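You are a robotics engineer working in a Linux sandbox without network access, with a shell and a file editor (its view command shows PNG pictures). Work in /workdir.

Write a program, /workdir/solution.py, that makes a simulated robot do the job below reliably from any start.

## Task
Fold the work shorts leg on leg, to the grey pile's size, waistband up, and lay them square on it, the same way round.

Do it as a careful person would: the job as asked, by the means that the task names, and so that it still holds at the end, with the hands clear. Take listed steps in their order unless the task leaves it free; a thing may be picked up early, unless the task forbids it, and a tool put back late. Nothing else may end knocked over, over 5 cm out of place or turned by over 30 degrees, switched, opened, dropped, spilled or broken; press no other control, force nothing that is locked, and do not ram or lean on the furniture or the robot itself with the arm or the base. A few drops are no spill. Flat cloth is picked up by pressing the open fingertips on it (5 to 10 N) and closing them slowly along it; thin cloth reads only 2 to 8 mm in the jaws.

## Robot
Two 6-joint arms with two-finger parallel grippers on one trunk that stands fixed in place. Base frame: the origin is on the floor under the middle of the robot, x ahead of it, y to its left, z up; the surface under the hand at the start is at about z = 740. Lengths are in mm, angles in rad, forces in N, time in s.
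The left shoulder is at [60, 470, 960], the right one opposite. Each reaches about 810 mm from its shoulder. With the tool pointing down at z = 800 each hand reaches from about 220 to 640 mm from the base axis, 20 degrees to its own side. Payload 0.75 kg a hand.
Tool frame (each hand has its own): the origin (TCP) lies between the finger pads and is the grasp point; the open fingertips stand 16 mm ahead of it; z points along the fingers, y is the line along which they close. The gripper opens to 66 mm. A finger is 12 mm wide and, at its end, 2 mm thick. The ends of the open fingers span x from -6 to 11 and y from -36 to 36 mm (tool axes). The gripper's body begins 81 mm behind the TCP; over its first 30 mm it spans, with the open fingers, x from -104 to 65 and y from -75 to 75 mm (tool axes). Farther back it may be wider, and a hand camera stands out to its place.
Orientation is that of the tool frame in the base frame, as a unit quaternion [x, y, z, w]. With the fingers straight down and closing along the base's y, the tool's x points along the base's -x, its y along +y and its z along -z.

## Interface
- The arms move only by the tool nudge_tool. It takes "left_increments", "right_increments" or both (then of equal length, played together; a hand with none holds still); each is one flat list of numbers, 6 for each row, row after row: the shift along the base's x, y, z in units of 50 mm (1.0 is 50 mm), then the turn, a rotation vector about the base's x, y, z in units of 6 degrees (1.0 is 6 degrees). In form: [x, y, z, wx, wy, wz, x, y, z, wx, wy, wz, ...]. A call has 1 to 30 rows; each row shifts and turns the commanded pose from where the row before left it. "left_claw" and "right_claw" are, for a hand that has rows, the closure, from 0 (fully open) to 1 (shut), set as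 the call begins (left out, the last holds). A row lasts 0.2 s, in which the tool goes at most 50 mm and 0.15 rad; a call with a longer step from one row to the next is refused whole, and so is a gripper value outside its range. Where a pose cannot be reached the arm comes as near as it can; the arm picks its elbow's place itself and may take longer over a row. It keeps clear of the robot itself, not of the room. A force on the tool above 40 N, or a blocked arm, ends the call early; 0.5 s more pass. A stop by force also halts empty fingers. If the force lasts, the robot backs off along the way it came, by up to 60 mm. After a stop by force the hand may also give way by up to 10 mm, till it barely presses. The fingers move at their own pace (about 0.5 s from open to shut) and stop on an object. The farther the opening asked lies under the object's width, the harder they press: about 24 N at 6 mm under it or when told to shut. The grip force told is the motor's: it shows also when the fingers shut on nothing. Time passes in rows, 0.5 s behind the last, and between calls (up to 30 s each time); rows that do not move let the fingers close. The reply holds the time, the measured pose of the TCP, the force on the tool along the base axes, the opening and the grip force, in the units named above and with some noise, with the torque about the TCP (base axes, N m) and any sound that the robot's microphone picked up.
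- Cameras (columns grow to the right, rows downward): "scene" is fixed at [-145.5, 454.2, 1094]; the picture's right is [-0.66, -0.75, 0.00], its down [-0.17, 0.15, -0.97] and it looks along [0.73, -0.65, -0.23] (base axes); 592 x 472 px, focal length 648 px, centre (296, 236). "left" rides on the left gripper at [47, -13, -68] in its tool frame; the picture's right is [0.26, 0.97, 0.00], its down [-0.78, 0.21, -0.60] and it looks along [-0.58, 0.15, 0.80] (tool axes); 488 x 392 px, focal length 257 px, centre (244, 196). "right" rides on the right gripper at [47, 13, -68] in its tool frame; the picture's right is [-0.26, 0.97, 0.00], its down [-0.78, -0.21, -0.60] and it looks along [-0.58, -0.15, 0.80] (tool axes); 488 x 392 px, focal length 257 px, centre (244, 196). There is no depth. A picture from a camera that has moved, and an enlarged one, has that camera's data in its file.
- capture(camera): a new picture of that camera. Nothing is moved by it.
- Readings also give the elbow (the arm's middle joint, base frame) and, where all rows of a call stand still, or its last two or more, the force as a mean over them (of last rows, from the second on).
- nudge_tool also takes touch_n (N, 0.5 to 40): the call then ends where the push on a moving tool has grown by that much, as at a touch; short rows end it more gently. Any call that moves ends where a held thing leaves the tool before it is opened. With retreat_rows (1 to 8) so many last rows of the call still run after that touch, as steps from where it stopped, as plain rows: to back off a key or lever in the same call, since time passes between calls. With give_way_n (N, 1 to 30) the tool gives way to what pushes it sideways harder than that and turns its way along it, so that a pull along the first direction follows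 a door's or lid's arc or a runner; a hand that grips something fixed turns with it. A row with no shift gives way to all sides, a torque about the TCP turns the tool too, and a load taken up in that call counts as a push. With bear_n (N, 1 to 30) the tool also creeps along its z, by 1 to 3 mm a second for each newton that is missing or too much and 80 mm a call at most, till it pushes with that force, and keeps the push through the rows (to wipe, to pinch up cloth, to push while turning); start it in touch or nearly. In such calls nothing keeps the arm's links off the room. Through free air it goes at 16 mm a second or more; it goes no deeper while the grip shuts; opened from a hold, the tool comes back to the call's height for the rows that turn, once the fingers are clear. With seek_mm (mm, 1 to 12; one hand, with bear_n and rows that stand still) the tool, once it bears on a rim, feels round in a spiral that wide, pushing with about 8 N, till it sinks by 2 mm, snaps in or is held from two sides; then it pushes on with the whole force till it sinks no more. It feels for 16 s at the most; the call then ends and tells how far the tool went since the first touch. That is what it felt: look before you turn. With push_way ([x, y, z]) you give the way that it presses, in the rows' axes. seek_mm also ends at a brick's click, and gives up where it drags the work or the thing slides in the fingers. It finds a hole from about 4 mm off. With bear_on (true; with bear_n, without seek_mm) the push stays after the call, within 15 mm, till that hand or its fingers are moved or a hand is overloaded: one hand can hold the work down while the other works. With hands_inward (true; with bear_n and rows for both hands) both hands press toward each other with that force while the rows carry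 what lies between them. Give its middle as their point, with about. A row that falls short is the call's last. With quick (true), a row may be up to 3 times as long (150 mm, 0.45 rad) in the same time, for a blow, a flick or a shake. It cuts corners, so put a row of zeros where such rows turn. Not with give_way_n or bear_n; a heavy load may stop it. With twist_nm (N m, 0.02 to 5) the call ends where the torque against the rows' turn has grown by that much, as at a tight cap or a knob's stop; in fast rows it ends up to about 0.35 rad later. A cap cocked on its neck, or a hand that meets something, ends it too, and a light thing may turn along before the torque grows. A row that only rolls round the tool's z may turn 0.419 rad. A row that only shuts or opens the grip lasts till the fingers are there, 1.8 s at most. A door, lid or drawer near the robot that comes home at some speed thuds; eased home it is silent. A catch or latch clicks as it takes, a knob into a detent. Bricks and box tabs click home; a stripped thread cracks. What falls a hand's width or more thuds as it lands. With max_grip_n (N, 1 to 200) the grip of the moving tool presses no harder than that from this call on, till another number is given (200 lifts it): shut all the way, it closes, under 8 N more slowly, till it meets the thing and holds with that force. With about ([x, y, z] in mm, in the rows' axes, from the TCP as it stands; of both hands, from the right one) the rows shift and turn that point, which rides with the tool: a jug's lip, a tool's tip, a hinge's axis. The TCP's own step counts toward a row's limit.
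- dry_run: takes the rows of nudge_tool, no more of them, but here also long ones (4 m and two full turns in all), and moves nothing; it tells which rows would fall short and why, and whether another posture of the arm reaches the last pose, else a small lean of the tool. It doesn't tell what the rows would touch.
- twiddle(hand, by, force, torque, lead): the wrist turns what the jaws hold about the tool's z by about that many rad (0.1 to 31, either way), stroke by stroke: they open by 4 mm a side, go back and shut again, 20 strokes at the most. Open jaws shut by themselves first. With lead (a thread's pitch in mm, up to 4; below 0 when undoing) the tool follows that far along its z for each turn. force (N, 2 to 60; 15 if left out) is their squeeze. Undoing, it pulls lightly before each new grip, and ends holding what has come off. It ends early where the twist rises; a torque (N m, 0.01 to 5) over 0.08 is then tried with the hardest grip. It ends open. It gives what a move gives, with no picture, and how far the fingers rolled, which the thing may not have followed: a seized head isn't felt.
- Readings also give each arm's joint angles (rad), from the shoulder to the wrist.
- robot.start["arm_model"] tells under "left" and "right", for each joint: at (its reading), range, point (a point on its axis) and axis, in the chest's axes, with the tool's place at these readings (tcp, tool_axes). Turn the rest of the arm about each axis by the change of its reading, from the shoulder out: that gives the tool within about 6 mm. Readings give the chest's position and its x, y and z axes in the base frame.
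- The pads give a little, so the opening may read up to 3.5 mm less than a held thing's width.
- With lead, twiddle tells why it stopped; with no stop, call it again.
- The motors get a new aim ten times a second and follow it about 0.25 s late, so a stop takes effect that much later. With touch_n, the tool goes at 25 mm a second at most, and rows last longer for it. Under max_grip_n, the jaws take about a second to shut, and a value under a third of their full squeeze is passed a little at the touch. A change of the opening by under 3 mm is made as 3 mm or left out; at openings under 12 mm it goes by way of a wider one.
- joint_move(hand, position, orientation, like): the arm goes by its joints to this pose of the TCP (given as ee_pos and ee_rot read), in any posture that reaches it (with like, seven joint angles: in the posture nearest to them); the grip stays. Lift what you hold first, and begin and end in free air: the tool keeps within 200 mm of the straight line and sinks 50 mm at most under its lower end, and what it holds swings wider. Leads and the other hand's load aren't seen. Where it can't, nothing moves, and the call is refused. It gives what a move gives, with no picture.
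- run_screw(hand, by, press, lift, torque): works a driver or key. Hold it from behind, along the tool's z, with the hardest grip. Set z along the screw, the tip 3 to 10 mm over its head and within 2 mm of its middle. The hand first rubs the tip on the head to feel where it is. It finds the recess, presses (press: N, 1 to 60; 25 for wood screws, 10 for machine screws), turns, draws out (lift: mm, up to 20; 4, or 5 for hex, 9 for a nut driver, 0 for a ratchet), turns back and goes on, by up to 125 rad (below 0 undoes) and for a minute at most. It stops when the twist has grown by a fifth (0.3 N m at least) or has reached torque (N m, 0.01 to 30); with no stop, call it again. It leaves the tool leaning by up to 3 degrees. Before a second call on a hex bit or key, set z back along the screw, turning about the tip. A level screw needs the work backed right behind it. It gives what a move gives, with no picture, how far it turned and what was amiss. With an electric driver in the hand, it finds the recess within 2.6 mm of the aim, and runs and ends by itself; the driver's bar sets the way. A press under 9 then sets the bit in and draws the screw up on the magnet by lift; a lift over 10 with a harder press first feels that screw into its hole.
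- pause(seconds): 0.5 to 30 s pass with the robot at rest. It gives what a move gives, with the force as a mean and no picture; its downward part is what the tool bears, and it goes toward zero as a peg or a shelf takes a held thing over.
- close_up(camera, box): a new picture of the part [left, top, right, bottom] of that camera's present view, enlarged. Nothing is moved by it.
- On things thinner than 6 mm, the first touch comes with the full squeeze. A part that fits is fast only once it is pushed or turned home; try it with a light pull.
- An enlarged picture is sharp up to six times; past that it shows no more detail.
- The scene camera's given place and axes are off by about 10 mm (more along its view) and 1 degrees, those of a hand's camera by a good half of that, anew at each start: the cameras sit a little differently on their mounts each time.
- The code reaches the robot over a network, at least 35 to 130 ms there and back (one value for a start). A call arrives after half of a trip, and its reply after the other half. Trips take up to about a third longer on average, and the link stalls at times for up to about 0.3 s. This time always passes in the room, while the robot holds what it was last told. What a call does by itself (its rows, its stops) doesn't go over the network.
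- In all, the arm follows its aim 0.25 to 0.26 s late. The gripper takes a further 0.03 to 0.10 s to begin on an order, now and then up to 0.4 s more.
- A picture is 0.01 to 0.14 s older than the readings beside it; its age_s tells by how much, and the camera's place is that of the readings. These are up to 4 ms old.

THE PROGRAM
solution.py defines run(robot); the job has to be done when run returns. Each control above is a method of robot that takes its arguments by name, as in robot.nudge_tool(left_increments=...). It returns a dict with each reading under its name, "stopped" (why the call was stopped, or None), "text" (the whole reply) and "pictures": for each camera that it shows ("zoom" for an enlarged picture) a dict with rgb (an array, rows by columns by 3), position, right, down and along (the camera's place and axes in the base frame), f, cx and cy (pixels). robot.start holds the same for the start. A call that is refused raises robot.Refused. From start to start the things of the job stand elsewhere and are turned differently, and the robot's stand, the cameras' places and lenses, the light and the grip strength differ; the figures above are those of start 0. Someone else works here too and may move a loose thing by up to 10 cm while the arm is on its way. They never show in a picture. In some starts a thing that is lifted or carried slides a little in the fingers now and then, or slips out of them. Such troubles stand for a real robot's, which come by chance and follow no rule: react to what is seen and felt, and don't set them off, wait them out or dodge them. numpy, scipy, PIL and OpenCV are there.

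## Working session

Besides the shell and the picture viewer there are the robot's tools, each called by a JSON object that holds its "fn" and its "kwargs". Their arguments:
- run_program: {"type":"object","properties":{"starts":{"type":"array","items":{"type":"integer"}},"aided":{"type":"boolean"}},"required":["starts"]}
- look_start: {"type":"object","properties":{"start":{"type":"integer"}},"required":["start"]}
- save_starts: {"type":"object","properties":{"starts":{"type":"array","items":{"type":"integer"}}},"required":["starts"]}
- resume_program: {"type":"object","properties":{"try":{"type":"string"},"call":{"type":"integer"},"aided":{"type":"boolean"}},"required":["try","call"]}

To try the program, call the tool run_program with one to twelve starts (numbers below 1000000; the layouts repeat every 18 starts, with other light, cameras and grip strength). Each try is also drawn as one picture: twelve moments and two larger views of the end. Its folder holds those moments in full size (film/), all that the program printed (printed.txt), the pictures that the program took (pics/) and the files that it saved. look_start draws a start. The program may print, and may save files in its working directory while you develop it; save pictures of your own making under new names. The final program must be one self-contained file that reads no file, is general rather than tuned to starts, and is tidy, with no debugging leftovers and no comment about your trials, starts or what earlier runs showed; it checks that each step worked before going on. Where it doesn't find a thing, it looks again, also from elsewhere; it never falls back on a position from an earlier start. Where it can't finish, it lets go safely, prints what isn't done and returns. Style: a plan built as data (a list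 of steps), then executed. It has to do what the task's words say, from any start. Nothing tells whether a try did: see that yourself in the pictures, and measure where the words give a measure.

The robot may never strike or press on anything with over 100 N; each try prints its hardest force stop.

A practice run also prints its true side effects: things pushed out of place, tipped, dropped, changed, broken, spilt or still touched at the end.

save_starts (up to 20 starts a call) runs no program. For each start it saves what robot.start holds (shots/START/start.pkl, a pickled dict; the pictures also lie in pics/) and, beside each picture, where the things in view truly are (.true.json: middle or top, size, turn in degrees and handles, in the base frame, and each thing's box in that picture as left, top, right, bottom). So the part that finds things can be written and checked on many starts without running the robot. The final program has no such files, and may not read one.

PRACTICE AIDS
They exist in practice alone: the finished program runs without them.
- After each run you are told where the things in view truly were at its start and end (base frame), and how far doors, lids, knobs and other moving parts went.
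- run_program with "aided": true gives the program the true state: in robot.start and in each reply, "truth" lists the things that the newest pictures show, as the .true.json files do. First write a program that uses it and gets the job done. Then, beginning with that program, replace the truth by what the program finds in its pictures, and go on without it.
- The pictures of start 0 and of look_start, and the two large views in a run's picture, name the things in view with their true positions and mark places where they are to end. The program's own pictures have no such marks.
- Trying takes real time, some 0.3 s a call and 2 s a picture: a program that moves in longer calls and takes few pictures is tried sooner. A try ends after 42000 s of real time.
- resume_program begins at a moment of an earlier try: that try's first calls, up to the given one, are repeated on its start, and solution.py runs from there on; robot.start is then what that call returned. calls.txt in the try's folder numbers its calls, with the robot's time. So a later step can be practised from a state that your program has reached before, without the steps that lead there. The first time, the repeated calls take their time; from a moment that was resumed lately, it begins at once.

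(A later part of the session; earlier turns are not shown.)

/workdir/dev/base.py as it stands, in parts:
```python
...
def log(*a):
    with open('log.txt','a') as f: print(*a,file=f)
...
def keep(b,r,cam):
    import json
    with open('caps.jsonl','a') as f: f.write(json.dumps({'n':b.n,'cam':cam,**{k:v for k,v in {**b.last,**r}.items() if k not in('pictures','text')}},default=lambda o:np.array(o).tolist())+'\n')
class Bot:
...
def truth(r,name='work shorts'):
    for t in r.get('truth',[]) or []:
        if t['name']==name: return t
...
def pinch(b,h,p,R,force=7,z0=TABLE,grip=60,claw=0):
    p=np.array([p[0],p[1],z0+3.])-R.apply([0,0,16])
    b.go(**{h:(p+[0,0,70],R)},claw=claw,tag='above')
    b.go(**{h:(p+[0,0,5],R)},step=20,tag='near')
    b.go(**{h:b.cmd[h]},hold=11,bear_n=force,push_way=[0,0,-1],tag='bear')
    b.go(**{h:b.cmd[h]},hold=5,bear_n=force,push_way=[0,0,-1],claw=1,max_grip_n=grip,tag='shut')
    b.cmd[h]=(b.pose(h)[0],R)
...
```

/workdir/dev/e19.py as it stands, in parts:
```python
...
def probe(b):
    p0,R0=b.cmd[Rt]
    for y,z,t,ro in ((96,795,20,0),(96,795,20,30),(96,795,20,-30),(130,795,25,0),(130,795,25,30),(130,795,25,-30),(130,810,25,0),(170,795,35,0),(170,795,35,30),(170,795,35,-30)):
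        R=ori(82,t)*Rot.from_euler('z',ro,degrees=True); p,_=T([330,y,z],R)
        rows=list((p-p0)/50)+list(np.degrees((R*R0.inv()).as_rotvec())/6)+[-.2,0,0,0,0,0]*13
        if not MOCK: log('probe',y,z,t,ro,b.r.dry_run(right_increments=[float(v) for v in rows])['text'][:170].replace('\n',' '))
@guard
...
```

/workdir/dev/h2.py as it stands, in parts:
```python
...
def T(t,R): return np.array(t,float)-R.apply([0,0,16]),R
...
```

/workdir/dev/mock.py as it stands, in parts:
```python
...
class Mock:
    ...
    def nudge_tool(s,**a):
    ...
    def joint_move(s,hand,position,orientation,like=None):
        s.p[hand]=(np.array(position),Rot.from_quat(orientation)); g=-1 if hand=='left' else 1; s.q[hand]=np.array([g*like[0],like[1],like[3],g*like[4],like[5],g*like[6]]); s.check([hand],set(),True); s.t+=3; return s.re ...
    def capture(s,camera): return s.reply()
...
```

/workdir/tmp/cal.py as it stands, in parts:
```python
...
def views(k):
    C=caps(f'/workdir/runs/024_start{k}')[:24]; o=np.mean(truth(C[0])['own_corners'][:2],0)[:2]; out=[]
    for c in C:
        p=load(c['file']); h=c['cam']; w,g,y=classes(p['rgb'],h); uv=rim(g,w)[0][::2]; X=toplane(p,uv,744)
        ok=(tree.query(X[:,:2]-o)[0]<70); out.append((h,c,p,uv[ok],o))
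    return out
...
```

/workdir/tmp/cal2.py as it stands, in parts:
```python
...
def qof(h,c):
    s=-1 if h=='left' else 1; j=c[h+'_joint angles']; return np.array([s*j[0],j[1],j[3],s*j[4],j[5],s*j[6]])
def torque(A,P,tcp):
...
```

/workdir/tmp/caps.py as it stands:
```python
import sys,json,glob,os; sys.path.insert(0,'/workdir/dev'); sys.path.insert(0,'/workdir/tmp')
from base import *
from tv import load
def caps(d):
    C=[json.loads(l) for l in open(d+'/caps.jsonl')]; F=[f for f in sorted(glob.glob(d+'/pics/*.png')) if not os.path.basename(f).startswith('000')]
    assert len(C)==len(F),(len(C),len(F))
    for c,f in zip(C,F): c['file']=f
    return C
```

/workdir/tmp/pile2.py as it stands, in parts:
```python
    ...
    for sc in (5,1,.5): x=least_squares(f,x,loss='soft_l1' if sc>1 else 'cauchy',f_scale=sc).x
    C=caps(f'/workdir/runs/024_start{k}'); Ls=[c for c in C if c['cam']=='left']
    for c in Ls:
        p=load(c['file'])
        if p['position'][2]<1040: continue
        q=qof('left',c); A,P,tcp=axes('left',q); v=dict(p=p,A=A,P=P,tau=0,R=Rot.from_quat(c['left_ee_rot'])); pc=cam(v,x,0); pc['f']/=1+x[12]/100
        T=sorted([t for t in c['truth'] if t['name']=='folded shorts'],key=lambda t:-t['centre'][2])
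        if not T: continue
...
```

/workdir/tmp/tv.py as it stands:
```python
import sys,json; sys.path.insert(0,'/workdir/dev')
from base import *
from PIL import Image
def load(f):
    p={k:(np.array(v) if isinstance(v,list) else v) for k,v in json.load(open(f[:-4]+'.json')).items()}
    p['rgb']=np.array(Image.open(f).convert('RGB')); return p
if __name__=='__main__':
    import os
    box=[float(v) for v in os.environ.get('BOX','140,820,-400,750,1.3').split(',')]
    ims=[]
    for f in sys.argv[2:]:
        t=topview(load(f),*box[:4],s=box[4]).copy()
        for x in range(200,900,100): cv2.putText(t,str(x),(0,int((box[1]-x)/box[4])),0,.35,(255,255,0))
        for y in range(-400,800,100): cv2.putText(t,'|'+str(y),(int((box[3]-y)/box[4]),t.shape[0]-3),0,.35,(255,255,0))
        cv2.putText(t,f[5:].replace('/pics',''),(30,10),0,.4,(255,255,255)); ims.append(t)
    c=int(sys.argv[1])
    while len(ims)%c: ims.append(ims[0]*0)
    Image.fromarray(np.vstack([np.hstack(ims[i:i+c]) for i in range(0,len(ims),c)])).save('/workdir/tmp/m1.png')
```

View /workdir/tmp/m1.png

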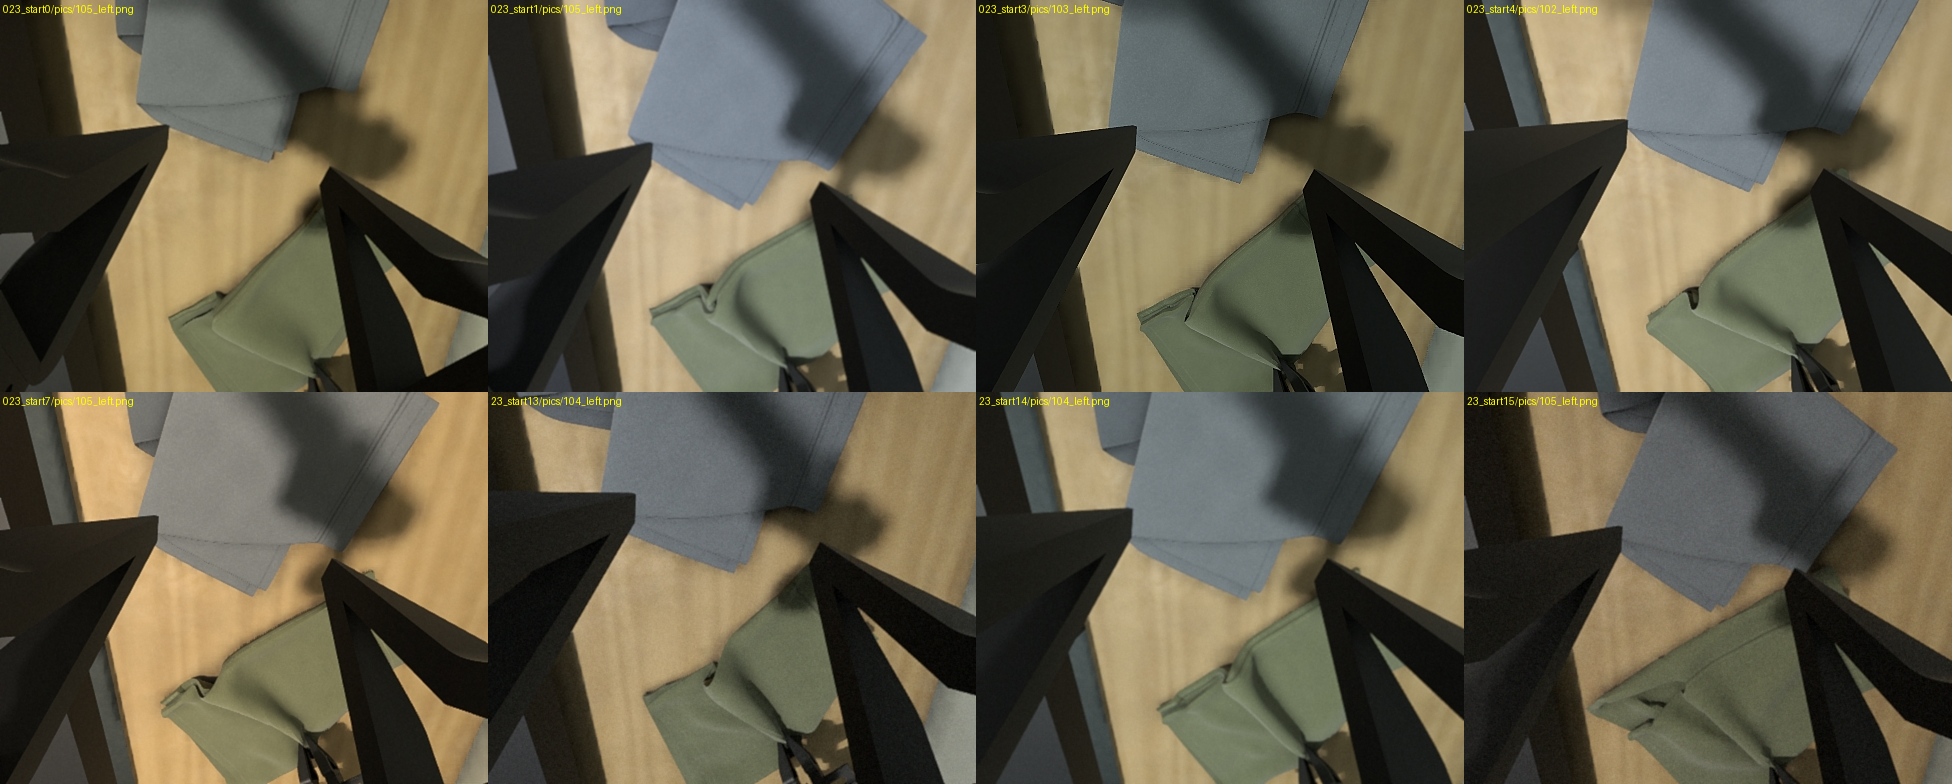

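```bash
cd /workdir
grep -h -E "probe" runs/024_start13/log.txt | cut -c1-150; for k in 13 6; do grep -h -E "want|hermite|straight|home" runs/024_start$k/log.txt | cut -c1-175; done; grep -h -m3 SHORT runs/023_start*/log.txt | sort | uniq | cut -c1-260 | head -8
```

```text
probe 96 795 20 0 right hand would fall short: row 11, 12, 13, 14 (row 11: the arm would meet the robot's body; short by 9.0 mm and 0.0 rad; no clear 
probe 96 795 20 30 right hand would fall short: row 12, 13, 14 (row 12: the arm would meet the robot's body; short by 11.0 mm and 0.0 rad; no clear po
probe 96 795 20 -30 right hand would fall short: row 11, 12, 13, 14 (row 11: the arm would meet the robot's body; short by 9.0 mm and 0.0 rad; no clea
probe 130 795 25 0 right hand would fall short: row 11, 12, 13, 14 (row 11: the arm would meet the robot's body; short by 11.0 mm and 0.0 rad; no clea
probe 130 795 25 30 right hand would fall short: row 12, 13, 14 (row 12: the arm would meet the robot's body; short by 12.0 mm and 0.0 rad; no clear p
probe 130 795 25 -30 right hand would fall short: row 11, 12, 13, 14 (row 11: the arm would meet the robot's body; short by 10.0 mm and 0.0 rad; no cl
probe 130 810 25 0 right hand would fall short: row 12, 13, 14 (row 12: the arm would meet the robot's body; short by 11.0 mm and 0.0 rad; no clear po
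probe 170 795 35 0 right hand would fall short: row 10, 11, 12, 13, 14 (row 10: the arm would meet the robot's body; short by 6.0 mm and 0.0 rad; no c
probe 170 795 35 30 right hand would fall short: row 12, 13, 14 (row 12: the arm would meet the robot's body; short by 13.0 mm and 0.0 rad; no clear p
probe 170 795 35 -30 right hand would fall short: row 10, 11, 12, 13, 14 (row 10: the arm would meet the robot's body; short by 4.0 mm and 0.0 rad; no
straight
   want [336. 491.] 2 off -24 | got [([336.0, 491.0], 2.0), ([329.0, 496.0], -1.0)] tip in pile [-29.5 167.6  -1.9] yaw 4.1
   want [345. 442.] 1 off -24 | got [([337.0, 456.0], 3.0), ([331.0, 458.0], 1.0)] tip in pile [-12.7 152.7  -1.6] yaw 2.2
   want [354. 392.] 0 off -24 | got [([339.0, 409.0], 2.0), ([333.0, 412.0], 0.0)] tip in pile [ -7.  153.3  -1.4] yaw 1.4
   want [363. 343.] -0 off -24 | got [([341.0, 354.0], 1.0), ([336.0, 356.0], -1.0)] tip in pile [ -0.4 155.8  -0.7] yaw 0.4
   want [372. 294.] -1 off -24 | got [([341.0, 305.0], -1.0), ([336.0, 307.0], -2.0)] tip in pile [  9.4 155.8  -0.5] yaw -0.4
   want [381. 244.] -2 off -24 | got [([339.0, 257.0], -2.0), ([335.0, 258.0], -3.0)] tip in pile [ 15.7 158.4  -0.8] yaw -1.4
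   want [390. 195.] -3 off -24 | got [([337.0, 207.0], -4.0), ([332.0, 208.0], -4.0)] tip in pile [ 26.9 158.9  -0.3] yaw -2.7
hermite
   want [337. 207.] -4 off 16 | got [([337.0, 207.0], -4.0), ([332.0, 208.0], -4.0)] tip in pile [  14.9 -171.8   -3.8] yaw -3.9
   want [339. 254.] -2 off 13 | got [([339.0, 221.0], -2.0), ([334.0, 222.0], -2.0)] tip in pile [   1.8 -144.9   -3.4] yaw -4.2
   want [340. 302.] -0 off 10 | got [([344.0, 268.0], 3.0), ([339.0, 268.0], 3.0)] tip in pile [ -10.4 -141.8   -3. ] yaw -1.7
   want [340. 349.] 1 off 7 | got [([348.0, 318.0], 5.0), ([343.0, 317.0], 5.0)] tip in pile [ -13.4 -141.4   -2.6] yaw 0.5
   want [339. 396.] 2 off 4 | got [([350.0, 363.0], 4.0), ([345.0, 363.0], 5.0)] tip in pile [ -16.8 -141.8   -2.2] yaw 0.5
   want [338. 444.] 2 off 1 | got [([351.0, 411.0], 4.0), ([346.0, 411.0], 5.0)] tip in pile [ -19.1 -141.8   -2.3] yaw 0.9
   want [336. 491.] 2 off -1 | got [([351.0, 459.0], 4.0), ([346.0, 459.0], 5.0)] tip in pile [ -21.2 -141.3   -2. ] yaw 1.0
home [336. 491.   0.] 2.0
hermite
   want [335. 610.] 2 off -35 | got [([335.0, 606.0], 3.0), ([329.0, 610.0], 0.0)] tip in pile [-43.5 172.8  -6.4] yaw 3.5
   want [341. 541.] 8 off -22 | got [([344.0, 542.0], 13.0), ([337.0, 545.0], 11.0)] tip in pile [-17.2 170.5  -6.2] yaw 9.3
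   want [353. 471.] 11 off -9 | got [([362.0, 477.0], 20.0), ([355.0, 478.0], 18.0)] tip in pile [  2.7 168.1  -6.1] yaw 12.8
   want [367. 402.] 12 off 4 | got [([386.0, 404.0], 20.0), ([379.0, 405.0], 18.0)] tip in pile [  7.3 166.   -6. ] yaw 11.2
   want [380. 334.] 9 off 17 | got [([406.0, 337.0], 19.0), ([399.0, 338.0], 16.0)] tip in pile [  9.4 164.3  -6. ] yaw 9.3
   want [389. 264.] 5 off 31 | got [([421.0, 267.0], 14.0), ([414.0, 269.0], 12.0)] tip in pile [ 20.3 162.   -6.1] yaw 5.0
   want [390. 195.] -3 off 43 | got [([427.0, 195.0], 6.0), ([421.0, 198.0], 4.0)] tip in pile [ 26.7 160.1  -6.4] yaw -2.5
straight
   want [427. 195.] 6 off 20 | got [([425.0, 198.0], 6.0), ([420.0, 198.0], 4.0)] tip in pile [  27.3 -173.2   -8.7] yaw 3.7
   want [412. 264.] 5 off 20 | got [([406.0, 255.0], 3.0), ([406.0, 250.0], 2.0)] tip in pile [  26.9 -155.4   -6.4] yaw 4.6
   want [396. 333.] 5 off 20 | got [([392.0, 311.0], -1.0), ([392.0, 309.0], -3.0)] tip in pile [  31.5 -154.6   -6.1] yaw 2.1
   want [381. 402.] 4 off 20 | got [([379.0, 387.0], -2.0), ([379.0, 386.0], -4.0)] tip in pile [  35.1 -154.5   -5.8] yaw 2.1
   want [366. 472.] 3 off 20 | got [([365.0, 455.0], -2.0), ([365.0, 454.0], -4.0)] tip in pile [  34.8 -154.    -5.8] yaw 1.6
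   want [350. 541.] 3 off 20 | got [([354.0, 523.0], -5.0), ([355.0, 523.0], -7.0)] tip in pile [  37.7 -152.4   -5.9] yaw 1.1
   want [335. 610.] 2 off 20 | got [([341.0, 592.0], -6.0), ([342.0, 593.0], -8.0)] tip in pile [  38.7 -151.2   -5.8] yaw 0.4
home [335. 610.   0.] 2.0
   SHORT ["right hand out of reach, approached as far as the arm can: row 2 (row 2: the arm would meet the robot's body; short by 8.0 mm and 0.0 rad)"]
   SHORT ["right hand out of reach, approached as far as the arm can: row 20 (row 20: the arm can't take that pose from this posture; short by 12.0 mm and 0.07 rad)"]
   SHORT ["right hand out of reach, approached as far as the arm can: row 27 (row 27: the arm would meet the robot's body; short by 6.0 mm and 0.0 rad)"]
   SHORT ['left hand out of reach, approached as far as the arm can: row 11 (row 11: joint 2 at its end (1 is at the shoulder); short by 0.0 mm and 0.0 rad)']
   SHORT ['left hand out of reach, approached as far as the arm can: row 13 (row 13: joint 2 at its end (1 is at the shoulder); short by 0.0 mm and 0.0 rad)']
   SHORT ['left hand out of reach, approached as far as the arm can: row 15 (row 15: joint 2 at its end (1 is at the shoulder); short by 0.0 mm and 0.0 rad)']
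   SHORT ['left hand out of reach, approached as far as the arm can: row 2 (row 2: joint 2 at its end (1 is at the shoulder); short by 0.0 mm and 0.0 rad)']
   SHORT ['left hand out of reach, approached as far as the arm can: row 6 (row 6: joint 2 at its end (1 is at the shoulder); short by 0.0 mm and 0.0 rad)']
```

```bash
cd /workdir; cat > dev/sol.py <<'EOF'
"""Folds the work shorts leg on leg and stacks them, waistband up, on the grey pile.

The shorts are lifted by their middle line, so that the legs hang back to back, and laid down on
their side. They are then lifted by the second fold line and draped on the pile. That takes both
hands, and only the left one reaches the pile, so the pile is slid to the middle of the bench for
it and slid back afterwards.

Lengths are in mm and angles in degrees, joint angles in rad. A pose is (fingertip middle,
rotation) in the base frame, corrected for the arm's own errors, which are measured first.
"""
from itertools import product

import cv2
import numpy as np
from scipy.optimize import least_squares
from scipy.spatial import cKDTree
from scipy.spatial.transform import Rotation

LEFT, RIGHT = "left", "right"
HANDS = (LEFT, RIGHT)
SIDE = {LEFT: -1, RIGHT: 1}
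SHOULDER = {LEFT: np.array([60.0, 470, 960]), RIGHT: np.array([60.0, -470, 960])}
REST = {LEFT: (330, 470, 1000), RIGHT: (330, -400, 1000)}
UPPER_ARM, FOREARM, WRIST_TO_TCP, ELBOW_OFFSET = 305.9, 300.0, 200.0, 0.1974
TIP = np.array([0.0, 0, 16])
PRESS_DOWN = {"push_way": [0, 0, -1]}

BENCH, CLOTH, PILE_EDGE, PILE_TOP = 740.0, 744.0, 762.0, 772.0
LENGTH = 480.0          # hem to waistband
WAIST = 394.0           # along the waistband of the open shorts
FOLDED_LENGTH = 276.0   # waistband to the second fold
LEG_GAP = 62.0          # between the legs, where they are pinched
HALF_OPENING = 33.0

# Outlines, anticlockwise. The shorts' origin is the middle of the hem, with x toward the waistband.
RIGHT_HALF = [(189, 0), (186, -7), (176, -13), (140, -20), (60, -29), (0, -35), (0, -317), (100, -306),
              (170, -297), (188, -286), (210, -283), (240, -278), (280, -269), (320, -256), (360, -240),
              (400, -221), (435, -201), (450, -198), (480, -197)]
OPEN_OUTLINE = RIGHT_HALF + [(x, -y) for x, y in RIGHT_HALF[:0:-1]]
HALVED_OUTLINE = RIGHT_HALF + [(480, 0)]
PILE_OUTLINE = [(136, 151), (-128, 151), (-131, 100), (-135, 0), (-138, -112), (-125, -127), (-100, -139),
                (-50, -147), (0, -150), (51, -151), (52, -138), (66, -135), (67, -56), (85, -44),
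                (110, -38), (137, -36)]

# Where the open fingers may stand in the left camera's picture; the right one is its mirror image.
FINGER_ZONES = [[(0, 82), (165, 88), (186, 150), (76, 392), (0, 392)],
                [(330, 134), (488, 198), (488, 392), (330, 392), (294, 195)]]
# Calibration views: camera place, the spot looked at, and the bearing of the picture's lower edge.
SURVEY_VIEWS = {
    RIGHT: [((400, -60, 1150), (420, 0), 200), ((350, -250, 1050), (400, -150), 180),
            ((450, -130, 1020), (430, -130), -90), ((250, -60, 1030), (430, 0), 10),
            ((420, -120, 1150), (420, -100), 90)],
    LEFT: [((400, 250, 1150), (400, 200), 180), ((350, 150, 1050), (400, 150), -90),
           ((250, 130, 1030), (430, 60), -10), ((450, 150, 1020), (430, 130), 90),
           ((400, 100, 1120), (420, 0), 150)],
}
# Expected size of an arm's errors: six joint zeros, camera turn, camera shift, focal length in percent.
ERROR_SIZE = np.array([2.0] * 6 + [0.6] * 3 + [6.0] * 3 + [1.0])


class Unfinished(Exception):
    """A step did not work and cannot be put right."""


# ---------------------------------------------------------------- geometry

def unit(vector):
    return np.asarray(vector, float) / np.linalg.norm(vector)


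def heading(angle):
    return np.array([np.cos(np.radians(angle)), np.sin(np.radians(angle)), 0.0])


def bearing(vector):
    return np.degrees(np.arctan2(vector[1], vector[0]))


def wrapped(angle):
    return (angle + 180) % 360 - 180


def at_height(point, z):
    return np.array([point[0], point[1], z], float)


def level_distance(a, b):
    return np.hypot(a[0] - b[0], a[1] - b[1])


def turned(points, angle):
    """Plane points turned about the origin."""
    c, s, _ = heading(angle)
    return np.asarray(points, float) @ np.array([[c, s], [-s, c]])


class Frame:
    """A place and a turn on the bench."""

    def __init__(self, x, y, angle):
        self.origin, self.angle = np.array([x, y], float), angle
        self.ahead, self.left = heading(angle), heading(angle + 90)

    @classmethod
    def through(cls, local, point, angle):
        """The frame with this turn in which `point` has the coordinates `local`."""
        return cls(*(np.asarray(point)[:2] - turned(local, angle)), angle)

    def at(self, x, y, z=CLOTH):
        return at_height(self.to_base([x, y]), z)

    def to_base(self, points):
        return self.origin + turned(points, self.angle)

    def to_local(self, points):
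        return turned(np.asarray(points)[..., :2] - self.origin, -self.angle)


# ---------------------------------------------------------------- arm model

def leaned(rotation, lean, toward):
    """The rotation tipped so that the fingers point by `lean` toward a bearing."""
    return Rotation.from_rotvec(np.radians(lean) * heading(toward - 90)) * rotation


def fingers_down(yaw, lean=0):
    """Jaws level and closing across the bearing `yaw`, fingers pointing by `lean` along it."""
    return leaned(Rotation.from_euler("z", yaw, degrees=True) * Rotation.from_quat([0, 1, 0, 0]), lean, yaw)


def solve_joints(hand, tip, rotation):
    """The six joint angles for a pose, and the distance from the shoulder to the wrist."""
    tool = rotation.as_matrix()
    wrist = tip - (WRIST_TO_TCP + TIP[2]) * tool[:, 2] - SHOULDER[hand]
    stretch = np.linalg.norm(wrist)
    d = np.clip(stretch, 50, UPPER_ARM + FOREARM - 0.01)
    waist, rise = np.arctan2(wrist[1], wrist[0]), np.arcsin(wrist[2] / stretch)
    upper = rise + np.arccos((UPPER_ARM ** 2 + d * d - FOREARM ** 2) / (2 * UPPER_ARM * d))
    fore = rise - np.arccos((FOREARM ** 2 + d * d - UPPER_ARM ** 2) / (2 * FOREARM * d))
    shoulder = np.pi / 2 - upper - ELBOW_OFFSET
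    m = Rotation.from_euler("ZY", [waist, -fore]).as_matrix().T @ np.c_[tool[:, 2], tool[:, 1], -tool[:, 0]]
    return np.array([waist, shoulder, np.pi / 2 - fore - shoulder, np.arctan2(m[1, 0], -m[2, 0]),
                     np.arccos(np.clip(m[0, 0], -1, 1)), np.arctan2(m[0, 1], m[0, 2])]), stretch


def joint_axes(hand, q):
    """Direction and a point of each joint's axis."""
    waist = Rotation.from_euler("z", q[0])
    upper = np.pi / 2 - q[1] - ELBOW_OFFSET
    elbow = SHOULDER[hand] + UPPER_ARM * waist.apply([np.cos(upper), 0, np.sin(upper)])
    fore = waist * Rotation.from_euler("YX", [q[1] + q[2] - np.pi / 2, q[3]])
    across, along = waist.apply([0, 1, 0]), fore.apply([1, 0, 0])
    wrist = elbow + FOREARM * along
    directions = [(0, 0, 1), across, across, along, fore.apply([0, 1, 0]),
                  fore.apply([np.cos(q[4]), 0, -np.sin(q[4])])]
    return np.array(directions), np.array([SHOULDER[hand], SHOULDER[hand], elbow, wrist, wrist, wrist])


def joint_shift(axes, offsets):
    """The turn and shift that the tool undergoes when the joints move on by these angles."""
    turn, shift = np.eye(3), np.zeros(3)
    steps = Rotation.from_rotvec(axes[0] * np.radians(offsets)[:, None]).as_matrix()
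    for step, point in zip(steps[::-1], axes[1][::-1]):
        turn, shift = step @ turn, step @ (shift - point) + point
    return turn, shift


def read_joints(hand, reply):
    j, side = reply[hand + "_joint angles"], SIDE[hand]
    return np.array([side * j[0], j[1], j[3], side * j[4], j[5], side * j[6]])


def reachable(hand, tip, rotation, stretch_limit=582):
    q, stretch = solve_joints(hand, tip, rotation)
    return (stretch < stretch_limit and -1.7 < q[1] < 1.17 and 0.1 < q[2] < 2.95
            and abs(q[3]) < 2.9 and 0.2 < q[4] < 2.08 and abs(q[5]) < 2.95)


def stretched(hand, tip, rotation):
    """The pose, leaned away from the shoulder no more than is needed to reach it."""
    tip = np.asarray(tip, float)
    for lean in range(0, 80, 2):
        candidate = leaned(rotation, lean, bearing(tip - SHOULDER[hand]))
        q, stretch = solve_joints(hand, tip, candidate)
        if stretch < 584 and q[4] < 2.05:
            break
    return tip, candidate


def level_grip(hand, point, yaw, least_lean=0, skews=(0,)):
    """The rotation with level jaws that reaches a point on the bench with the least lean and skew."""
    options = sorted(product(range(least_lean, 50, 2), skews), key=lambda o: o[0] + 0.7 * abs(o[1]))
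    for lean, skew in options:
        if reachable(hand, at_height(point, BENCH), fingers_down(yaw + skew, lean), 580):
            return fingers_down(yaw + skew, lean)
    return None


def camera_mount(hand):
    """The camera's place from the fingertips, and its right, down and along, in tool axes."""
    side = SIDE[hand]
    along = unit([-0.577, -0.15 * side, 0.802])
    down = unit(np.cross(along, [-0.26 * side, 0.966, 0]))
    return np.array([47, 13 * side, -68]) - TIP, np.c_[np.cross(down, along), down, along]


def camera_pose(hand, place, spot, spin):
    """The pose from which the camera at `place` looks at a spot on the bench."""
    offset, mount = camera_mount(hand)
    along = unit(at_height(spot, CLOTH) - place)
    right = unit(np.cross(heading(spin), along))
    rotation = Rotation.from_matrix(np.c_[right, np.cross(along, right), along] @ mount.T)
    return np.asarray(place) - rotation.apply(offset), rotation


# ---------------------------------------------------------------- pictures

def finger_mask(hand):
    mask = cv2.fillPoly(np.zeros((392, 488), "u1"), [np.array(zone) for zone in FINGER_ZONES], 1) > 0
    return mask if hand == LEFT else mask[:, ::-1]


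def colour_masks(hand, rgb):
    """Wood, green cloth and grey cloth, told apart by their hue relative to the wood's."""
    logs = np.log(cv2.GaussianBlur(rgb.astype("f4"), (0, 0), 1.0) + 2)
    red, blue, light = logs[..., 0] - logs[..., 1], logs[..., 2] - logs[..., 1], logs[..., 1]
    tan = (red > 0.07) & (red < 0.45) & (blue < -0.12) & (light > np.percentile(light, 55))
    if tan.sum() < 300:
        wood = 0.19, -0.42, np.percentile(light, 95)
    else:
        tan &= red > np.percentile(red[tan], 85) - 0.07
        wood = [np.median(channel[tan]) for channel in (red, blue, light)]
    red, blue, light = red - wood[0], blue - wood[1], light - wood[2]
    zones = finger_mask(hand)
    fingers = cv2.dilate((zones & ((light < -1.15) | (blue > 0.23))).astype("u1"), np.ones((5, 5), "u1")) > 0
    masks = {"wood": (red > -0.11) & (red < 0.2) & (blue < 0.2) & (light > -2.2) & ~fingers,
             "green": ((red <= -0.11) & (red > -0.45) & (blue < 0.23) & (blue + red < 0.03)
                       & (light > -2.3) & ~fingers),
             "grey": (red < -0.08) & (red > -0.42) & (blue > 0.25) & (light > -1.6) & ~zones}
    return {name: cv2.morphologyEx(mask.astype("u1"), cv2.MORPH_OPEN, np.ones((3, 3), "u1"))
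            for name, mask in masks.items()}


def border_pixels(inside, outside):
    """Pixels where one mask borders on another, with their outward normals."""
    _, labels, stats, _ = cv2.connectedComponentsWithStats(inside)
    inside = inside * (stats[:, 4] > 400)[labels].astype("u1")
    rows, columns = np.nonzero(inside > cv2.erode(inside, cv2.getStructuringElement(cv2.MORPH_CROSS, (3, 3))))
    smooth = cv2.GaussianBlur(inside.astype("f4"), (0, 0), 2.5)
    normals = -np.c_[cv2.Sobel(smooth, -1, 1, 0)[rows, columns], cv2.Sobel(smooth, -1, 0, 1)[rows, columns]]
    normals /= np.linalg.norm(normals, axis=1, keepdims=True) + 1e-9
    pixels, keep = np.c_[columns, rows].astype(float), np.ones(len(rows), bool)
    for mask, step in ((outside, 3), (outside, 6), (inside, -3), (inside, -6)):
        probes = np.rint(pixels + normals * step).astype(int) + 6
        keep &= np.pad(mask, 6)[probes[:, 1], probes[:, 0]] > 0
    return (pixels + 0.5 + 0.45 * normals)[keep], normals[keep]


def fingertip_pixels(views):
    """The corner of each fingertip, from the dark shape that stays put in all of a hand's pictures."""
    mirror = views[0].hand == RIGHT
    light = np.max([cv2.GaussianBlur(view.rgb[..., 1].astype("f4"), (0, 0), 0.8) for view in views], 0)
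    light = light[:, ::-1] if mirror else light
    dark = light < (np.median(light[200:300, 20:80]) + np.median(light[60:180, 200:290])) / 2
    labels = cv2.connectedComponents(cv2.morphologyEx(dark.astype("u1"), cv2.MORPH_OPEN, np.ones((3, 3), "u1")))[1]
    corners = []
    for (left, top, right, bottom), way in (((90, 60, 220, 230), (0.7, -0.7)), ((280, 100, 400, 260), (-0.25, -0.97))):
        window = labels[top:bottom, left:right]
        rows, columns = np.nonzero(window == np.bincount(window[window > 0], minlength=1).argmax())
        pixels = np.c_[columns + left, rows + top] + 0.5
        reach = pixels @ way
        corners.append(pixels[reach > reach.max() - 1].mean(0) + 2 * np.array(way))
    return np.array([(488 - u if mirror else u, v) for u, v in corners])


class View:
    """A picture of a hand's camera, with the arm's readings at that moment."""

    def __init__(self, hand, picture, reply):
        self.hand, self.rgb, self.focal = hand, picture["rgb"], picture["f"]
        self.centre = np.array([picture["cx"], picture["cy"]])
        self.place = np.array(picture["position"], float)
        self.axes = np.c_[picture["right"], picture["down"], picture["along"]]
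        self.tool = Rotation.from_quat(reply[hand + "_ee_rot"]).as_matrix()
        self.joints = joint_axes(hand, read_joints(hand, reply))
        self.masks = colour_masks(hand, self.rgb)

    def border(self, inside, *outside):
        return border_pixels(self.masks[inside], sum(self.masks[name] for name in outside or ["wood"]))

    def on_plane(self, pixels, z, errors):
        """Where the pixels lie in a level plane, given the arm's errors."""
        turn, shift = joint_shift(self.joints, errors[:6])
        place = turn @ (self.place + self.tool @ errors[9:12]) + shift
        axes = turn @ Rotation.from_rotvec(self.tool @ np.radians(errors[6:9])).as_matrix() @ self.axes
        rays = np.c_[(pixels - self.centre) * (1 + errors[12] / 100) / self.focal, np.ones(len(pixels))] @ axes.T
        return place[:2] + rays[:, :2] * ((z - place[2]) / np.minimum(rays[:, 2:], -0.05))

    def edge(self, border, z, errors):
        """A border as points and outward normals in a level plane."""
        pixels, normals = border
        points = self.on_plane(pixels, z, errors)
        tangents = self.on_plane(pixels + normals[:, ::-1] * [1, -1], z, errors) - points
        return points, turned(tangents / np.linalg.norm(tangents, axis=1, keepdims=True), -90)

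    def fingertip_misfit(self, corners, errors):
        """How far the fingertips show from where the camera's errors would put them, in pixels."""
        offset, mount = camera_mount(self.hand)
        tips = np.array([[5.5, -HALF_OPENING * SIDE[self.hand] * s, 0] for s in (-1, 1)])
        rays = (tips - offset - errors[9:12]) @ Rotation.from_rotvec(np.radians(errors[6:9])).as_matrix() @ mount
        return (self.centre + self.focal * rays[:, :2] / rays[:, 2:] / (1 + errors[12] / 100) - corners).ravel()


class Shape:
    """A known outline that can be fitted to edges seen on the bench."""

    def __init__(self, corners, colour, z):
        self.colour, self.z = colour, z
        corners = np.array(corners, float)
        points, normals = [], []
        for a, b in zip(corners, np.roll(corners, -1, 0)):
            count = max(1, round(np.linalg.norm(b - a) / 2))
            points += list(np.linspace(a, b, count, endpoint=False))
            normals += [turned(unit(b - a), -90)] * count
        self.points, self.normals = np.array(points), np.array(normals)
        self.tree = cKDTree(np.c_[self.points, 25 * self.normals])

    def match(self, frame, points, normals, gate):
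        """For each edge point the outline point that it belongs to, and whether it lies within the gate."""
        local, facing = frame.to_local(points), turned(normals, -frame.angle)
        index = self.tree.query(np.c_[local, 25 * facing])[1]
        near = np.linalg.norm(local - self.points[index], axis=1) < gate
        return index, near & ((facing * self.normals[index]).sum(1) > 0.7)

    def gaps(self, frame, points, index):
        return ((frame.to_local(points) - self.points[index]) * self.normals[index]).sum(1)

    def search(self, points, normals, angles):
        """A rough frame: each pair of like-facing edge and outline points votes for a place."""
        thin = max(1, len(points) // 250)
        points, normals, best = points[::thin], normals[::thin], (-1, None)
        for angle in angles:
            seen, known = np.nonzero(normals @ turned(self.normals[::3], angle).T > 0.96)
            places = points[seen] - turned(self.points[::3], angle)[known]
            votes, xs, ys = np.histogram2d(*places.T, bins=(np.arange(0, 900, 8), np.arange(-600, 900, 8)))
            votes = cv2.GaussianBlur(votes, (0, 0), 0.8)
            i, j = np.unravel_index(votes.argmax(), votes.shape)
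            if votes[i, j] > best[0]:
                best = votes[i, j], Frame(xs[i] + 4, ys[j] + 4, angle)
        return best[1]

    def fit(self, points, normals, angles):
        """The best frame, and the share of the outline that the edges bear out."""
        if len(points) < 60:
            return None, 0.0
        frame = self.search(points, normals, angles)
        for gate in (35, 25, 18, 14):
            index, near = self.match(frame, points, normals, gate)
            if near.sum() < 40:
                return None, 0.0
            frame = Frame(*least_squares(lambda x: self.gaps(Frame(*x), points[near], index[near]),
                                         [*frame.origin, frame.angle], loss="soft_l1", f_scale=2).x)
        seen = cKDTree(frame.to_local(points[near])).query(self.points)[0] < 14
        pinned = np.linalg.eigvalsh(self.normals[seen].T @ self.normals[seen])[0] > 25
        return frame, seen.mean() * pinned


OPEN_SHORTS = Shape(OPEN_OUTLINE, "green", CLOTH)
HALVED_SHORTS = Shape(HALVED_OUTLINE, "green", CLOTH + 2)
PILE = Shape(PILE_OUTLINE, "grey", PILE_EDGE)


def calibrate(views):
    """Both arms' errors and the open shorts' frame that best explain all the views, and how well each agrees."""
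    borders = [tuple(part[::3] for part in view.border("green")) for view in views]
    own = {hand: [view for view in views if view.hand == hand] for hand in HANDS}
    tips = {hand: fingertip_pixels(own[hand]) for hand in HANDS}

    def unpack(x):
        return {LEFT: x[:13], RIGHT: x[13:26]}, Frame(*x[26:])

    def misfit(x, matches):
        errors, frame = unpack(x)
        parts = [OPEN_SHORTS.gaps(frame, view.on_plane(pixels[near], CLOTH, errors[view.hand]), index[near]) / 5
                 for view, (pixels, _), (index, near) in zip(views, borders, matches)]
        parts += [own[hand][0].fingertip_misfit(tips[hand], errors[hand]) / 4 for hand in HANDS]
        return np.concatenate(parts + [errors[hand] / ERROR_SIZE for hand in HANDS])

    edges = [view.edge(border, CLOTH, np.zeros(13)) for view, border in zip(views, borders)]
    frames = [OPEN_SHORTS.fit(*edge, range(-24, 25, 3))[0] for edge in edges]
    if any(frame is None for frame in frames):
        return None, None, [0.0]
    x = np.r_[np.zeros(26), np.median([[*frame.origin, frame.angle] for frame in frames], 0)]
    for gate in (20, 20, 12, 8):
        matches = [OPEN_SHORTS.match(frame, *edge, gate) for frame, edge in zip(frames, edges)]
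        x = least_squares(misfit, x, loss="soft_l1", args=(matches,), max_nfev=12).x
        errors, frame = unpack(x)
        edges = [view.edge(border, CLOTH, errors[view.hand]) for view, border in zip(views, borders)]
        frames = [frame] * len(views)
    return errors, frame, [OPEN_SHORTS.match(frame, *edge, 8)[1].mean() for edge in edges]


def waistband_middle(points, normals, hem):
    """The frame at the middle of the waistband's edge, pointing away from the lifted hem; None if unclear."""
    far = points[np.linalg.norm(points - hem[:2], axis=1) > 150]
    if len(far) < 100:
        return None
    frame = Frame(*hem[:2], bearing(far.mean(0) - hem[:2]))
    for _ in range(2):
        local, facing = frame.to_local(points), turned(normals, -frame.angle)
        band = local[(facing[:, 0] > 0.62) & (local[:, 0] > 120) & (local[:, 0] < 520) & (abs(local[:, 1]) < 260)]
        if len(band) < 80:
            return None
        near = np.ones(len(band), bool)
        for gate in (25, 12, 6, 5):
            curve = np.polynomial.Polynomial.fit(band[near, 1], band[near, 0], 4)
            near = abs(curve(band[:, 1]) - band[:, 0]) < gate
        ys = np.linspace(band[near, 1].min(), band[near, 1].max(), 200)
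        run = np.r_[0, np.cumsum(np.hypot(np.diff(curve(ys)), np.diff(ys)))]
        y = np.interp(run[-1] / 2, run, ys)
        middle = frame.to_base([curve(y), y])
        frame = Frame(*hem[:2], frame.angle - np.degrees(np.arctan((curve(y + 60) - curve(y - 60)) / 120)))
    return Frame(*middle, frame.angle) if abs(run[-1] - WAIST) < 30 else None


# ---------------------------------------------------------------- moving and looking

class Arms:
    """Moves the hands and takes pictures, allowing for the arms' errors."""

    def __init__(self, robot):
        self.robot, self.reply = robot, robot.start
        self.errors = {hand: np.zeros(13) for hand in HANDS}

    def read_pose(self, hand):
        rotation = Rotation.from_quat(self.reply[hand + "_ee_rot"])
        return np.array(self.reply[hand + "_ee_pos"], float), rotation

    def pose(self, hand):
        tcp, rotation = self.read_pose(hand)
        turn, shift = joint_shift(joint_axes(hand, read_joints(hand, self.reply)), self.errors[hand][:6])
        return turn @ (tcp + rotation.apply(TIP)) + shift, Rotation.from_matrix(turn) * rotation

    def tip(self, hand):
        return self.pose(hand)[0]

    def width(self, hand):
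        return self.reply[hand + "_width"]

    def as_read(self, hand, tip, rotation):
        """The TCP and rotation that the arm reads when it truly has this pose."""
        axes = joint_axes(hand, solve_joints(hand, tip, rotation)[0])
        turn, shift = joint_shift(axes, -self.errors[hand][:6])
        return turn @ (tip - rotation.apply(TIP)) + shift, Rotation.from_matrix(turn) * rotation

    def play(self, rows, claw=None, **options):
        """Plays the rows of each hand; False if they were cut short."""
        for first in range(0, len(next(iter(rows.values()))), 30):
            call = {hand + "_increments": np.ravel(rows[hand][first:first + 30]).tolist() for hand in rows}
            if claw is not None:
                call.update({hand + "_claw": claw for hand in rows})
            self.reply = self.robot.nudge_tool(**call, **options)
            if self.reply["stopped"] or "out of reach" in self.reply["text"]:
                return False
        return True

    def hold(self, hands, count, **options):
        return self.play({hand: np.zeros((count, 6)) for hand in hands}, **options)

    def move(self, stations, step=40, wait=0, **options):
        """Moves the hands together through stations, each of which gives a pose for every moving hand."""
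        now = {hand: self.read_pose(hand) for hand in stations[0]}
        rows = {hand: [] for hand in now}
        for station in stations:
            goal = {hand: self.as_read(hand, *station[hand]) for hand in now}
            legs = {hand: (goal[hand][0] - now[hand][0], (goal[hand][1] * now[hand][1].inv()).as_rotvec())
                    for hand in now}
            count = 1 + int(max(max(np.linalg.norm(shift) / step, np.linalg.norm(turn) / 0.12)
                                for shift, turn in legs.values()))
            for hand, (shift, turn) in legs.items():
                rows[hand] += [np.r_[shift / 50, np.degrees(turn) / 6] / count] * count
            now = goal
        return self.play({hand: rows[hand] + [np.zeros(6)] * wait for hand in rows}, **options)

    def settle(self, station, tolerance=3.0):
        """Works off the sag and friction that keep the hands from their poses."""
        for _ in range(4):
            off = {hand: pose for hand, pose in station.items()
                   if np.linalg.norm(pose[0] - self.tip(hand)) > tolerance
                   or np.degrees((pose[1] * self.pose(hand)[1].inv()).magnitude()) > 0.4 * tolerance}
            if not off or not self.move([off], step=20):
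                return

    def swing(self, hand, tip, rotation):
        """Takes an empty hand to a pose by its joints."""
        tcp, read = self.as_read(hand, np.asarray(tip, float), rotation)
        q, side = solve_joints(hand, tcp + read.apply(TIP), read)[0], SIDE[hand]
        like = [side * q[0], q[1], 0, q[2], side * q[3], q[4], side * q[5]]
        self.reply = self.robot.joint_move(hand=hand, position=tcp.tolist(), orientation=read.as_quat().tolist(),
                                           like=[float(angle) for angle in like])

    def rest(self, hand):
        self.swing(hand, REST[hand], fingers_down(0))

    def snap(self, hand):
        reply = self.robot.capture(camera=hand)
        return View(hand, reply["pictures"][hand], {**self.reply, **reply})

    def edge(self, view, colour, z, *outside):
        return view.edge(view.border(colour, *outside), z, self.errors[view.hand])

    def aim(self, hand, points, height=1140):
        """Takes the camera where the most of these bench points show past the fingers; tells which do."""
        middle = (points.min(0) + points.max(0)) / 2
        offset, mount = camera_mount(hand)
        hidden, joints = finger_mask(hand), read_joints(hand, self.reply)
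        toward = unit(SHOULDER[hand][:2] - middle)
        best = None
        for back, drop, spin in product((0, 60, 120, 200), (0, 50), range(-180, 180, 15)):
            tip, rotation = camera_pose(hand, at_height(middle + back * toward, height - drop), middle, spin)
            if not reachable(hand, tip, rotation) or tip[0] < 260:
                continue
            rays = (np.c_[points, np.full(len(points), CLOTH)] - tip - rotation.apply(offset)) @ rotation.as_matrix() @ mount
            u, v = (np.array([244, 196]) + 257 * rays[:, :2] / rays[:, 2:]).T.astype(int)
            shown = (abs(u - 244) < 225) & (abs(v - 196) < 178) & ~hidden[v.clip(0, 391), u.clip(0, 487)]
            score = shown.mean() - 0.0007 * back - 0.012 * abs(solve_joints(hand, tip, rotation)[0] - joints).sum()
            if best is None or score > best[0]:
                best = score, tip, rotation, shown
        if best is None:
            raise Unfinished("the camera cannot be brought over the work")
        self.swing(hand, *best[1:3])
        return best[3]

    def locate(self, hand, shape, guess, views=2, spread=24):
        """Finds a shape near a guessed frame. Returns its frame and the edges seen."""
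        points, normals, unseen = np.zeros((0, 2)), np.zeros((0, 2)), np.ones(len(shape.points), bool)
        for count in range(1, views + 3):
            outline = guess.to_base(shape.points)
            unseen &= ~self.aim(hand, np.r_[outline[::20], outline[unseen][::2]])[-1:].any() | unseen
            seen = self.edge(self.snap(hand), shape.colour, shape.z)
            points, normals = np.r_[points, seen[0]], np.r_[normals, seen[1]]
            frame, share = shape.fit(points, normals, guess.angle + np.arange(-spread, spread + 1, 3))
            if share > 0.8 or share > 0.45 and count >= views:
                return frame, (points, normals)
            if share > 0.25:
                guess = frame
            if len(points):
                unseen = cKDTree(points).query(guess.to_base(shape.points))[0] > 15
        raise Unfinished(f"the {shape.colour} shorts cannot be made out")

    def lower(self, station, claw=0.0):
        """Brings hands that hover above their poses down to just over them."""
        near = {hand: (tip + [0, 0, 12], rotation) for hand, (tip, rotation) in station.items()}
        self.move([{hand: stretched(hand, tip + [0, 0, 35], rotation) for hand, (tip, rotation) in near.items()}],
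                  claw=claw)
        self.move([near], step=20)
        self.settle(near)

    def pinch(self, station, force, claw=0.0):
        """Presses the fingertips on the cloth and closes them along it."""
        self.lower(station, claw)
        self.hold(station, 13, bear_n=force, **PRESS_DOWN)
        self.hold(station, 6, bear_n=force, claw=1, max_grip_n=60, **PRESS_DOWN)
        self.hold(station, 2, claw=1, max_grip_n=200)

    def shift(self, ways, step=20, **options):
        """Moves each hand through offsets from where it stands."""
        poses = {hand: self.pose(hand) for hand in ways}
        self.move([{hand: stretched(hand, poses[hand][0] + offset, poses[hand][1]) for hand, offset in zip(ways, offsets)}
                   for offsets in zip(*ways.values())], step=step, **options)

    def lift(self, hands, height, **options):
        self.shift({hand: [np.array([0, 0, height])] for hand in hands}, **options)

    def slide(self, hand, path, force):
        """Presses the open fingertips down at the first pose and draws them along the others."""
        self.lower({hand: path[0]})
        self.hold([hand], 9, bear_n=force, **PRESS_DOWN)
        start = self.tip(hand)
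        self.move([{hand: (at_height(tip, start[2]), rotation)} for tip, rotation in path[1:]],
                  step=12, wait=2, bear_n=force, **PRESS_DOWN)
        return self.tip(hand) - start


def push_path(start, goal, count=8):
    """Frames along which the pile, which only slides square to its pushed edge, gets from start to goal.

    Each comes with the shift of the fingers along that edge which makes the pile turn as needed.
    """
    chord = goal.origin - start.origin
    sign = np.sign(chord[1])
    first, last = (frame.left[:2] * sign * np.linalg.norm(chord) for frame in (start, goal))
    square, cube = 3 * chord - 2 * first - last, first + last - 2 * chord
    path = []
    for s in np.linspace(0, 1, count + 1):
        speed, bend = first + 2 * square * s + 3 * cube * s * s, 2 * square + 6 * cube * s
        curvature = (speed[0] * bend[1] - speed[1] * bend[0]) / np.linalg.norm(speed) ** 3
        path.append((Frame(*(start.origin + first * s + square * s * s + cube * s ** 3), bearing(speed * sign) - 90),
                     sign * curvature * 140 ** 2))
    return path


# ---------------------------------------------------------------- the job

HEM_FORCE, NECK_FORCE, FOLD_FORCE, TOW_FORCE = 18, 12, 18, 9
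LAY_ANGLE, LAY_DRAG = 42.0, 55.0
SEAM_DEPTH, EDGE_DEPTH = 36.0, 40.0
LAY_ROLL, LAY_HEIGHT = 25.0, 18.0


class Job:
    """The steps of the job, and what has been found out so far."""

    def __init__(self, robot):
        self.arms = Arms(robot)
        self.shorts = self.pile = self.home = self.berth = self.junction = self.grips = None

    def survey(self):
        """Looks at the open shorts from many sides, which gives their place and the arms' errors."""
        arms = self.arms
        for _ in range(3):
            views = []
            arms.rest(LEFT)
            for hand in (RIGHT, LEFT):
                for place, spot, spin in SURVEY_VIEWS[hand]:
                    poses = (camera_pose(hand, place, spot, spin + change) for change in sorted(range(-90, 91, 10), key=abs))
                    arms.swing(hand, *next(pose for pose in poses if reachable(hand, *pose, 590)))
                    views.append(arms.snap(hand))
                if hand == RIGHT:
                    arms.rest(RIGHT)
            errors, self.shorts, agreement = calibrate(views)
            if min(agreement) > 0.4:
                arms.errors = errors
                return
        raise Unfinished("the open shorts were not found")

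    def find_pile(self):
        """Finds the pile beside the shorts and chooses the berth where both hands can load it."""
        self.pile = self.arms.locate(LEFT, PILE, Frame(*self.shorts.to_base([210, 490]), 0))[0]
        self.home = self.pile
        berths = []
        for angle in range(-16, 7, 2):
            for y in range(160, 60, -4):
                berth = Frame.through((-108, -87), (283, y), angle)
                if level_distance(berth.at(160, -87), SHOULDER[RIGHT]) < 722:
                    berths.append(berth)
                    break
        self.berth = min(berths, key=lambda berth: max(abs(shift) for _, shift in push_path(self.pile, berth)))

    def close_legs(self):
        """Slides the left leg over until its inner edge laps the right leg's."""
        arms, shorts = self.arms, self.shorts
        rotation = fingers_down(shorts.angle, -10)
        start = shorts.at(45, 85)
        arms.swing(LEFT, at_height(start, 850), rotation)
        slid = -arms.slide(LEFT, [(start, rotation), (start - (LEG_GAP + 16) * shorts.left, rotation)], 7) @ shorts.left
        arms.lift([LEFT], 80)
        arms.rest(LEFT)
        if slid < LEG_GAP:
            raise Unfinished("the legs could not be brought together")
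        self.junction = shorts.at(40, -slid / 2)

    def lift_hem(self):
        """Pinches both legs where they lap and lifts them, which draws the waistband within reach."""
        arms = self.arms
        rotation = fingers_down(self.shorts.angle, -10)
        arms.swing(RIGHT, *stretched(RIGHT, at_height(self.junction, 840), rotation))
        arms.pinch({RIGHT: (self.junction, rotation)}, HEM_FORCE)
        arms.lift([RIGHT], 100)
        self.check_hold([RIGHT], "the hem")
        high = stretched(RIGHT, (232, max(self.junction[1], 20), 975), leaned(fingers_down(0), 15, 90))
        arms.move([{RIGHT: high}], step=25)
        arms.settle({RIGHT: high}, 8)

    def check_hold(self, hands, what):
        if any(self.arms.width(hand) < 1.5 for hand in hands):
            raise Unfinished(f"{what} slipped out of the fingers")

    def find_waistband(self):
        arms = self.arms
        hem = arms.tip(RIGHT)
        guess = Frame(hem[0] + 345, self.shorts.origin[1], 0)
        ends = [(x, y) for x in (-110, -60, -10) for y in (-220, -180, 180, 220)] + [(-30, 0), (30, 0)]
        for height in (1120, 1170, 1080):
            arms.aim(LEFT, guess.to_base(ends), height)
            for _ in range(3):
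                neck = waistband_middle(*arms.edge(arms.snap(LEFT), "green", CLOTH), hem)
                if neck is None:
                    break
                excess = level_distance(neck.origin, SHOULDER[LEFT]) - 700
                if excess < 0 or arms.tip(RIGHT)[2] > 1050:
                    return neck
                arms.lift([RIGHT], min(excess + 20, 60))
        raise Unfinished("the waistband was not found")

    def pinch_waistband(self):
        """Pinches the middle of the waistband with the left hand."""
        arms = self.arms
        neck = self.find_waistband()
        point = neck.at(-22, 0)
        rotation = level_grip(LEFT, point, neck.angle, skews=range(0, -31, -5))
        if rotation is None:
            raise Unfinished("the waistband is out of reach")
        arms.swing(LEFT, *stretched(LEFT, at_height(point, 840), rotation))
        arms.pinch({LEFT: (point, rotation)}, NECK_FORCE, claw=0.45)
        arms.lift([LEFT], 50)
        self.check_hold(HANDS, "the waistband")

    def lay_leg_on_leg(self):
        """Lets the halves hang back to back and lays them down sideways, outer edge first."""
        arms = self.arms
        line = Frame(242, -22 + 0.3 * self.shorts.origin[1], LAY_ANGLE + 7)
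        travel = heading(LAY_ANGLE + 104)
        ends = {RIGHT: line.at(0, 0, BENCH), LEFT: line.at(415, 0, BENCH)}
        drop = {RIGHT: 238, LEFT: 186}

        def station(share, behind, above):
            tips = {hand: ends[hand] - travel * (drop[hand] * share + behind) + [0, 0, drop[hand] * share + above]
                    for hand in HANDS}
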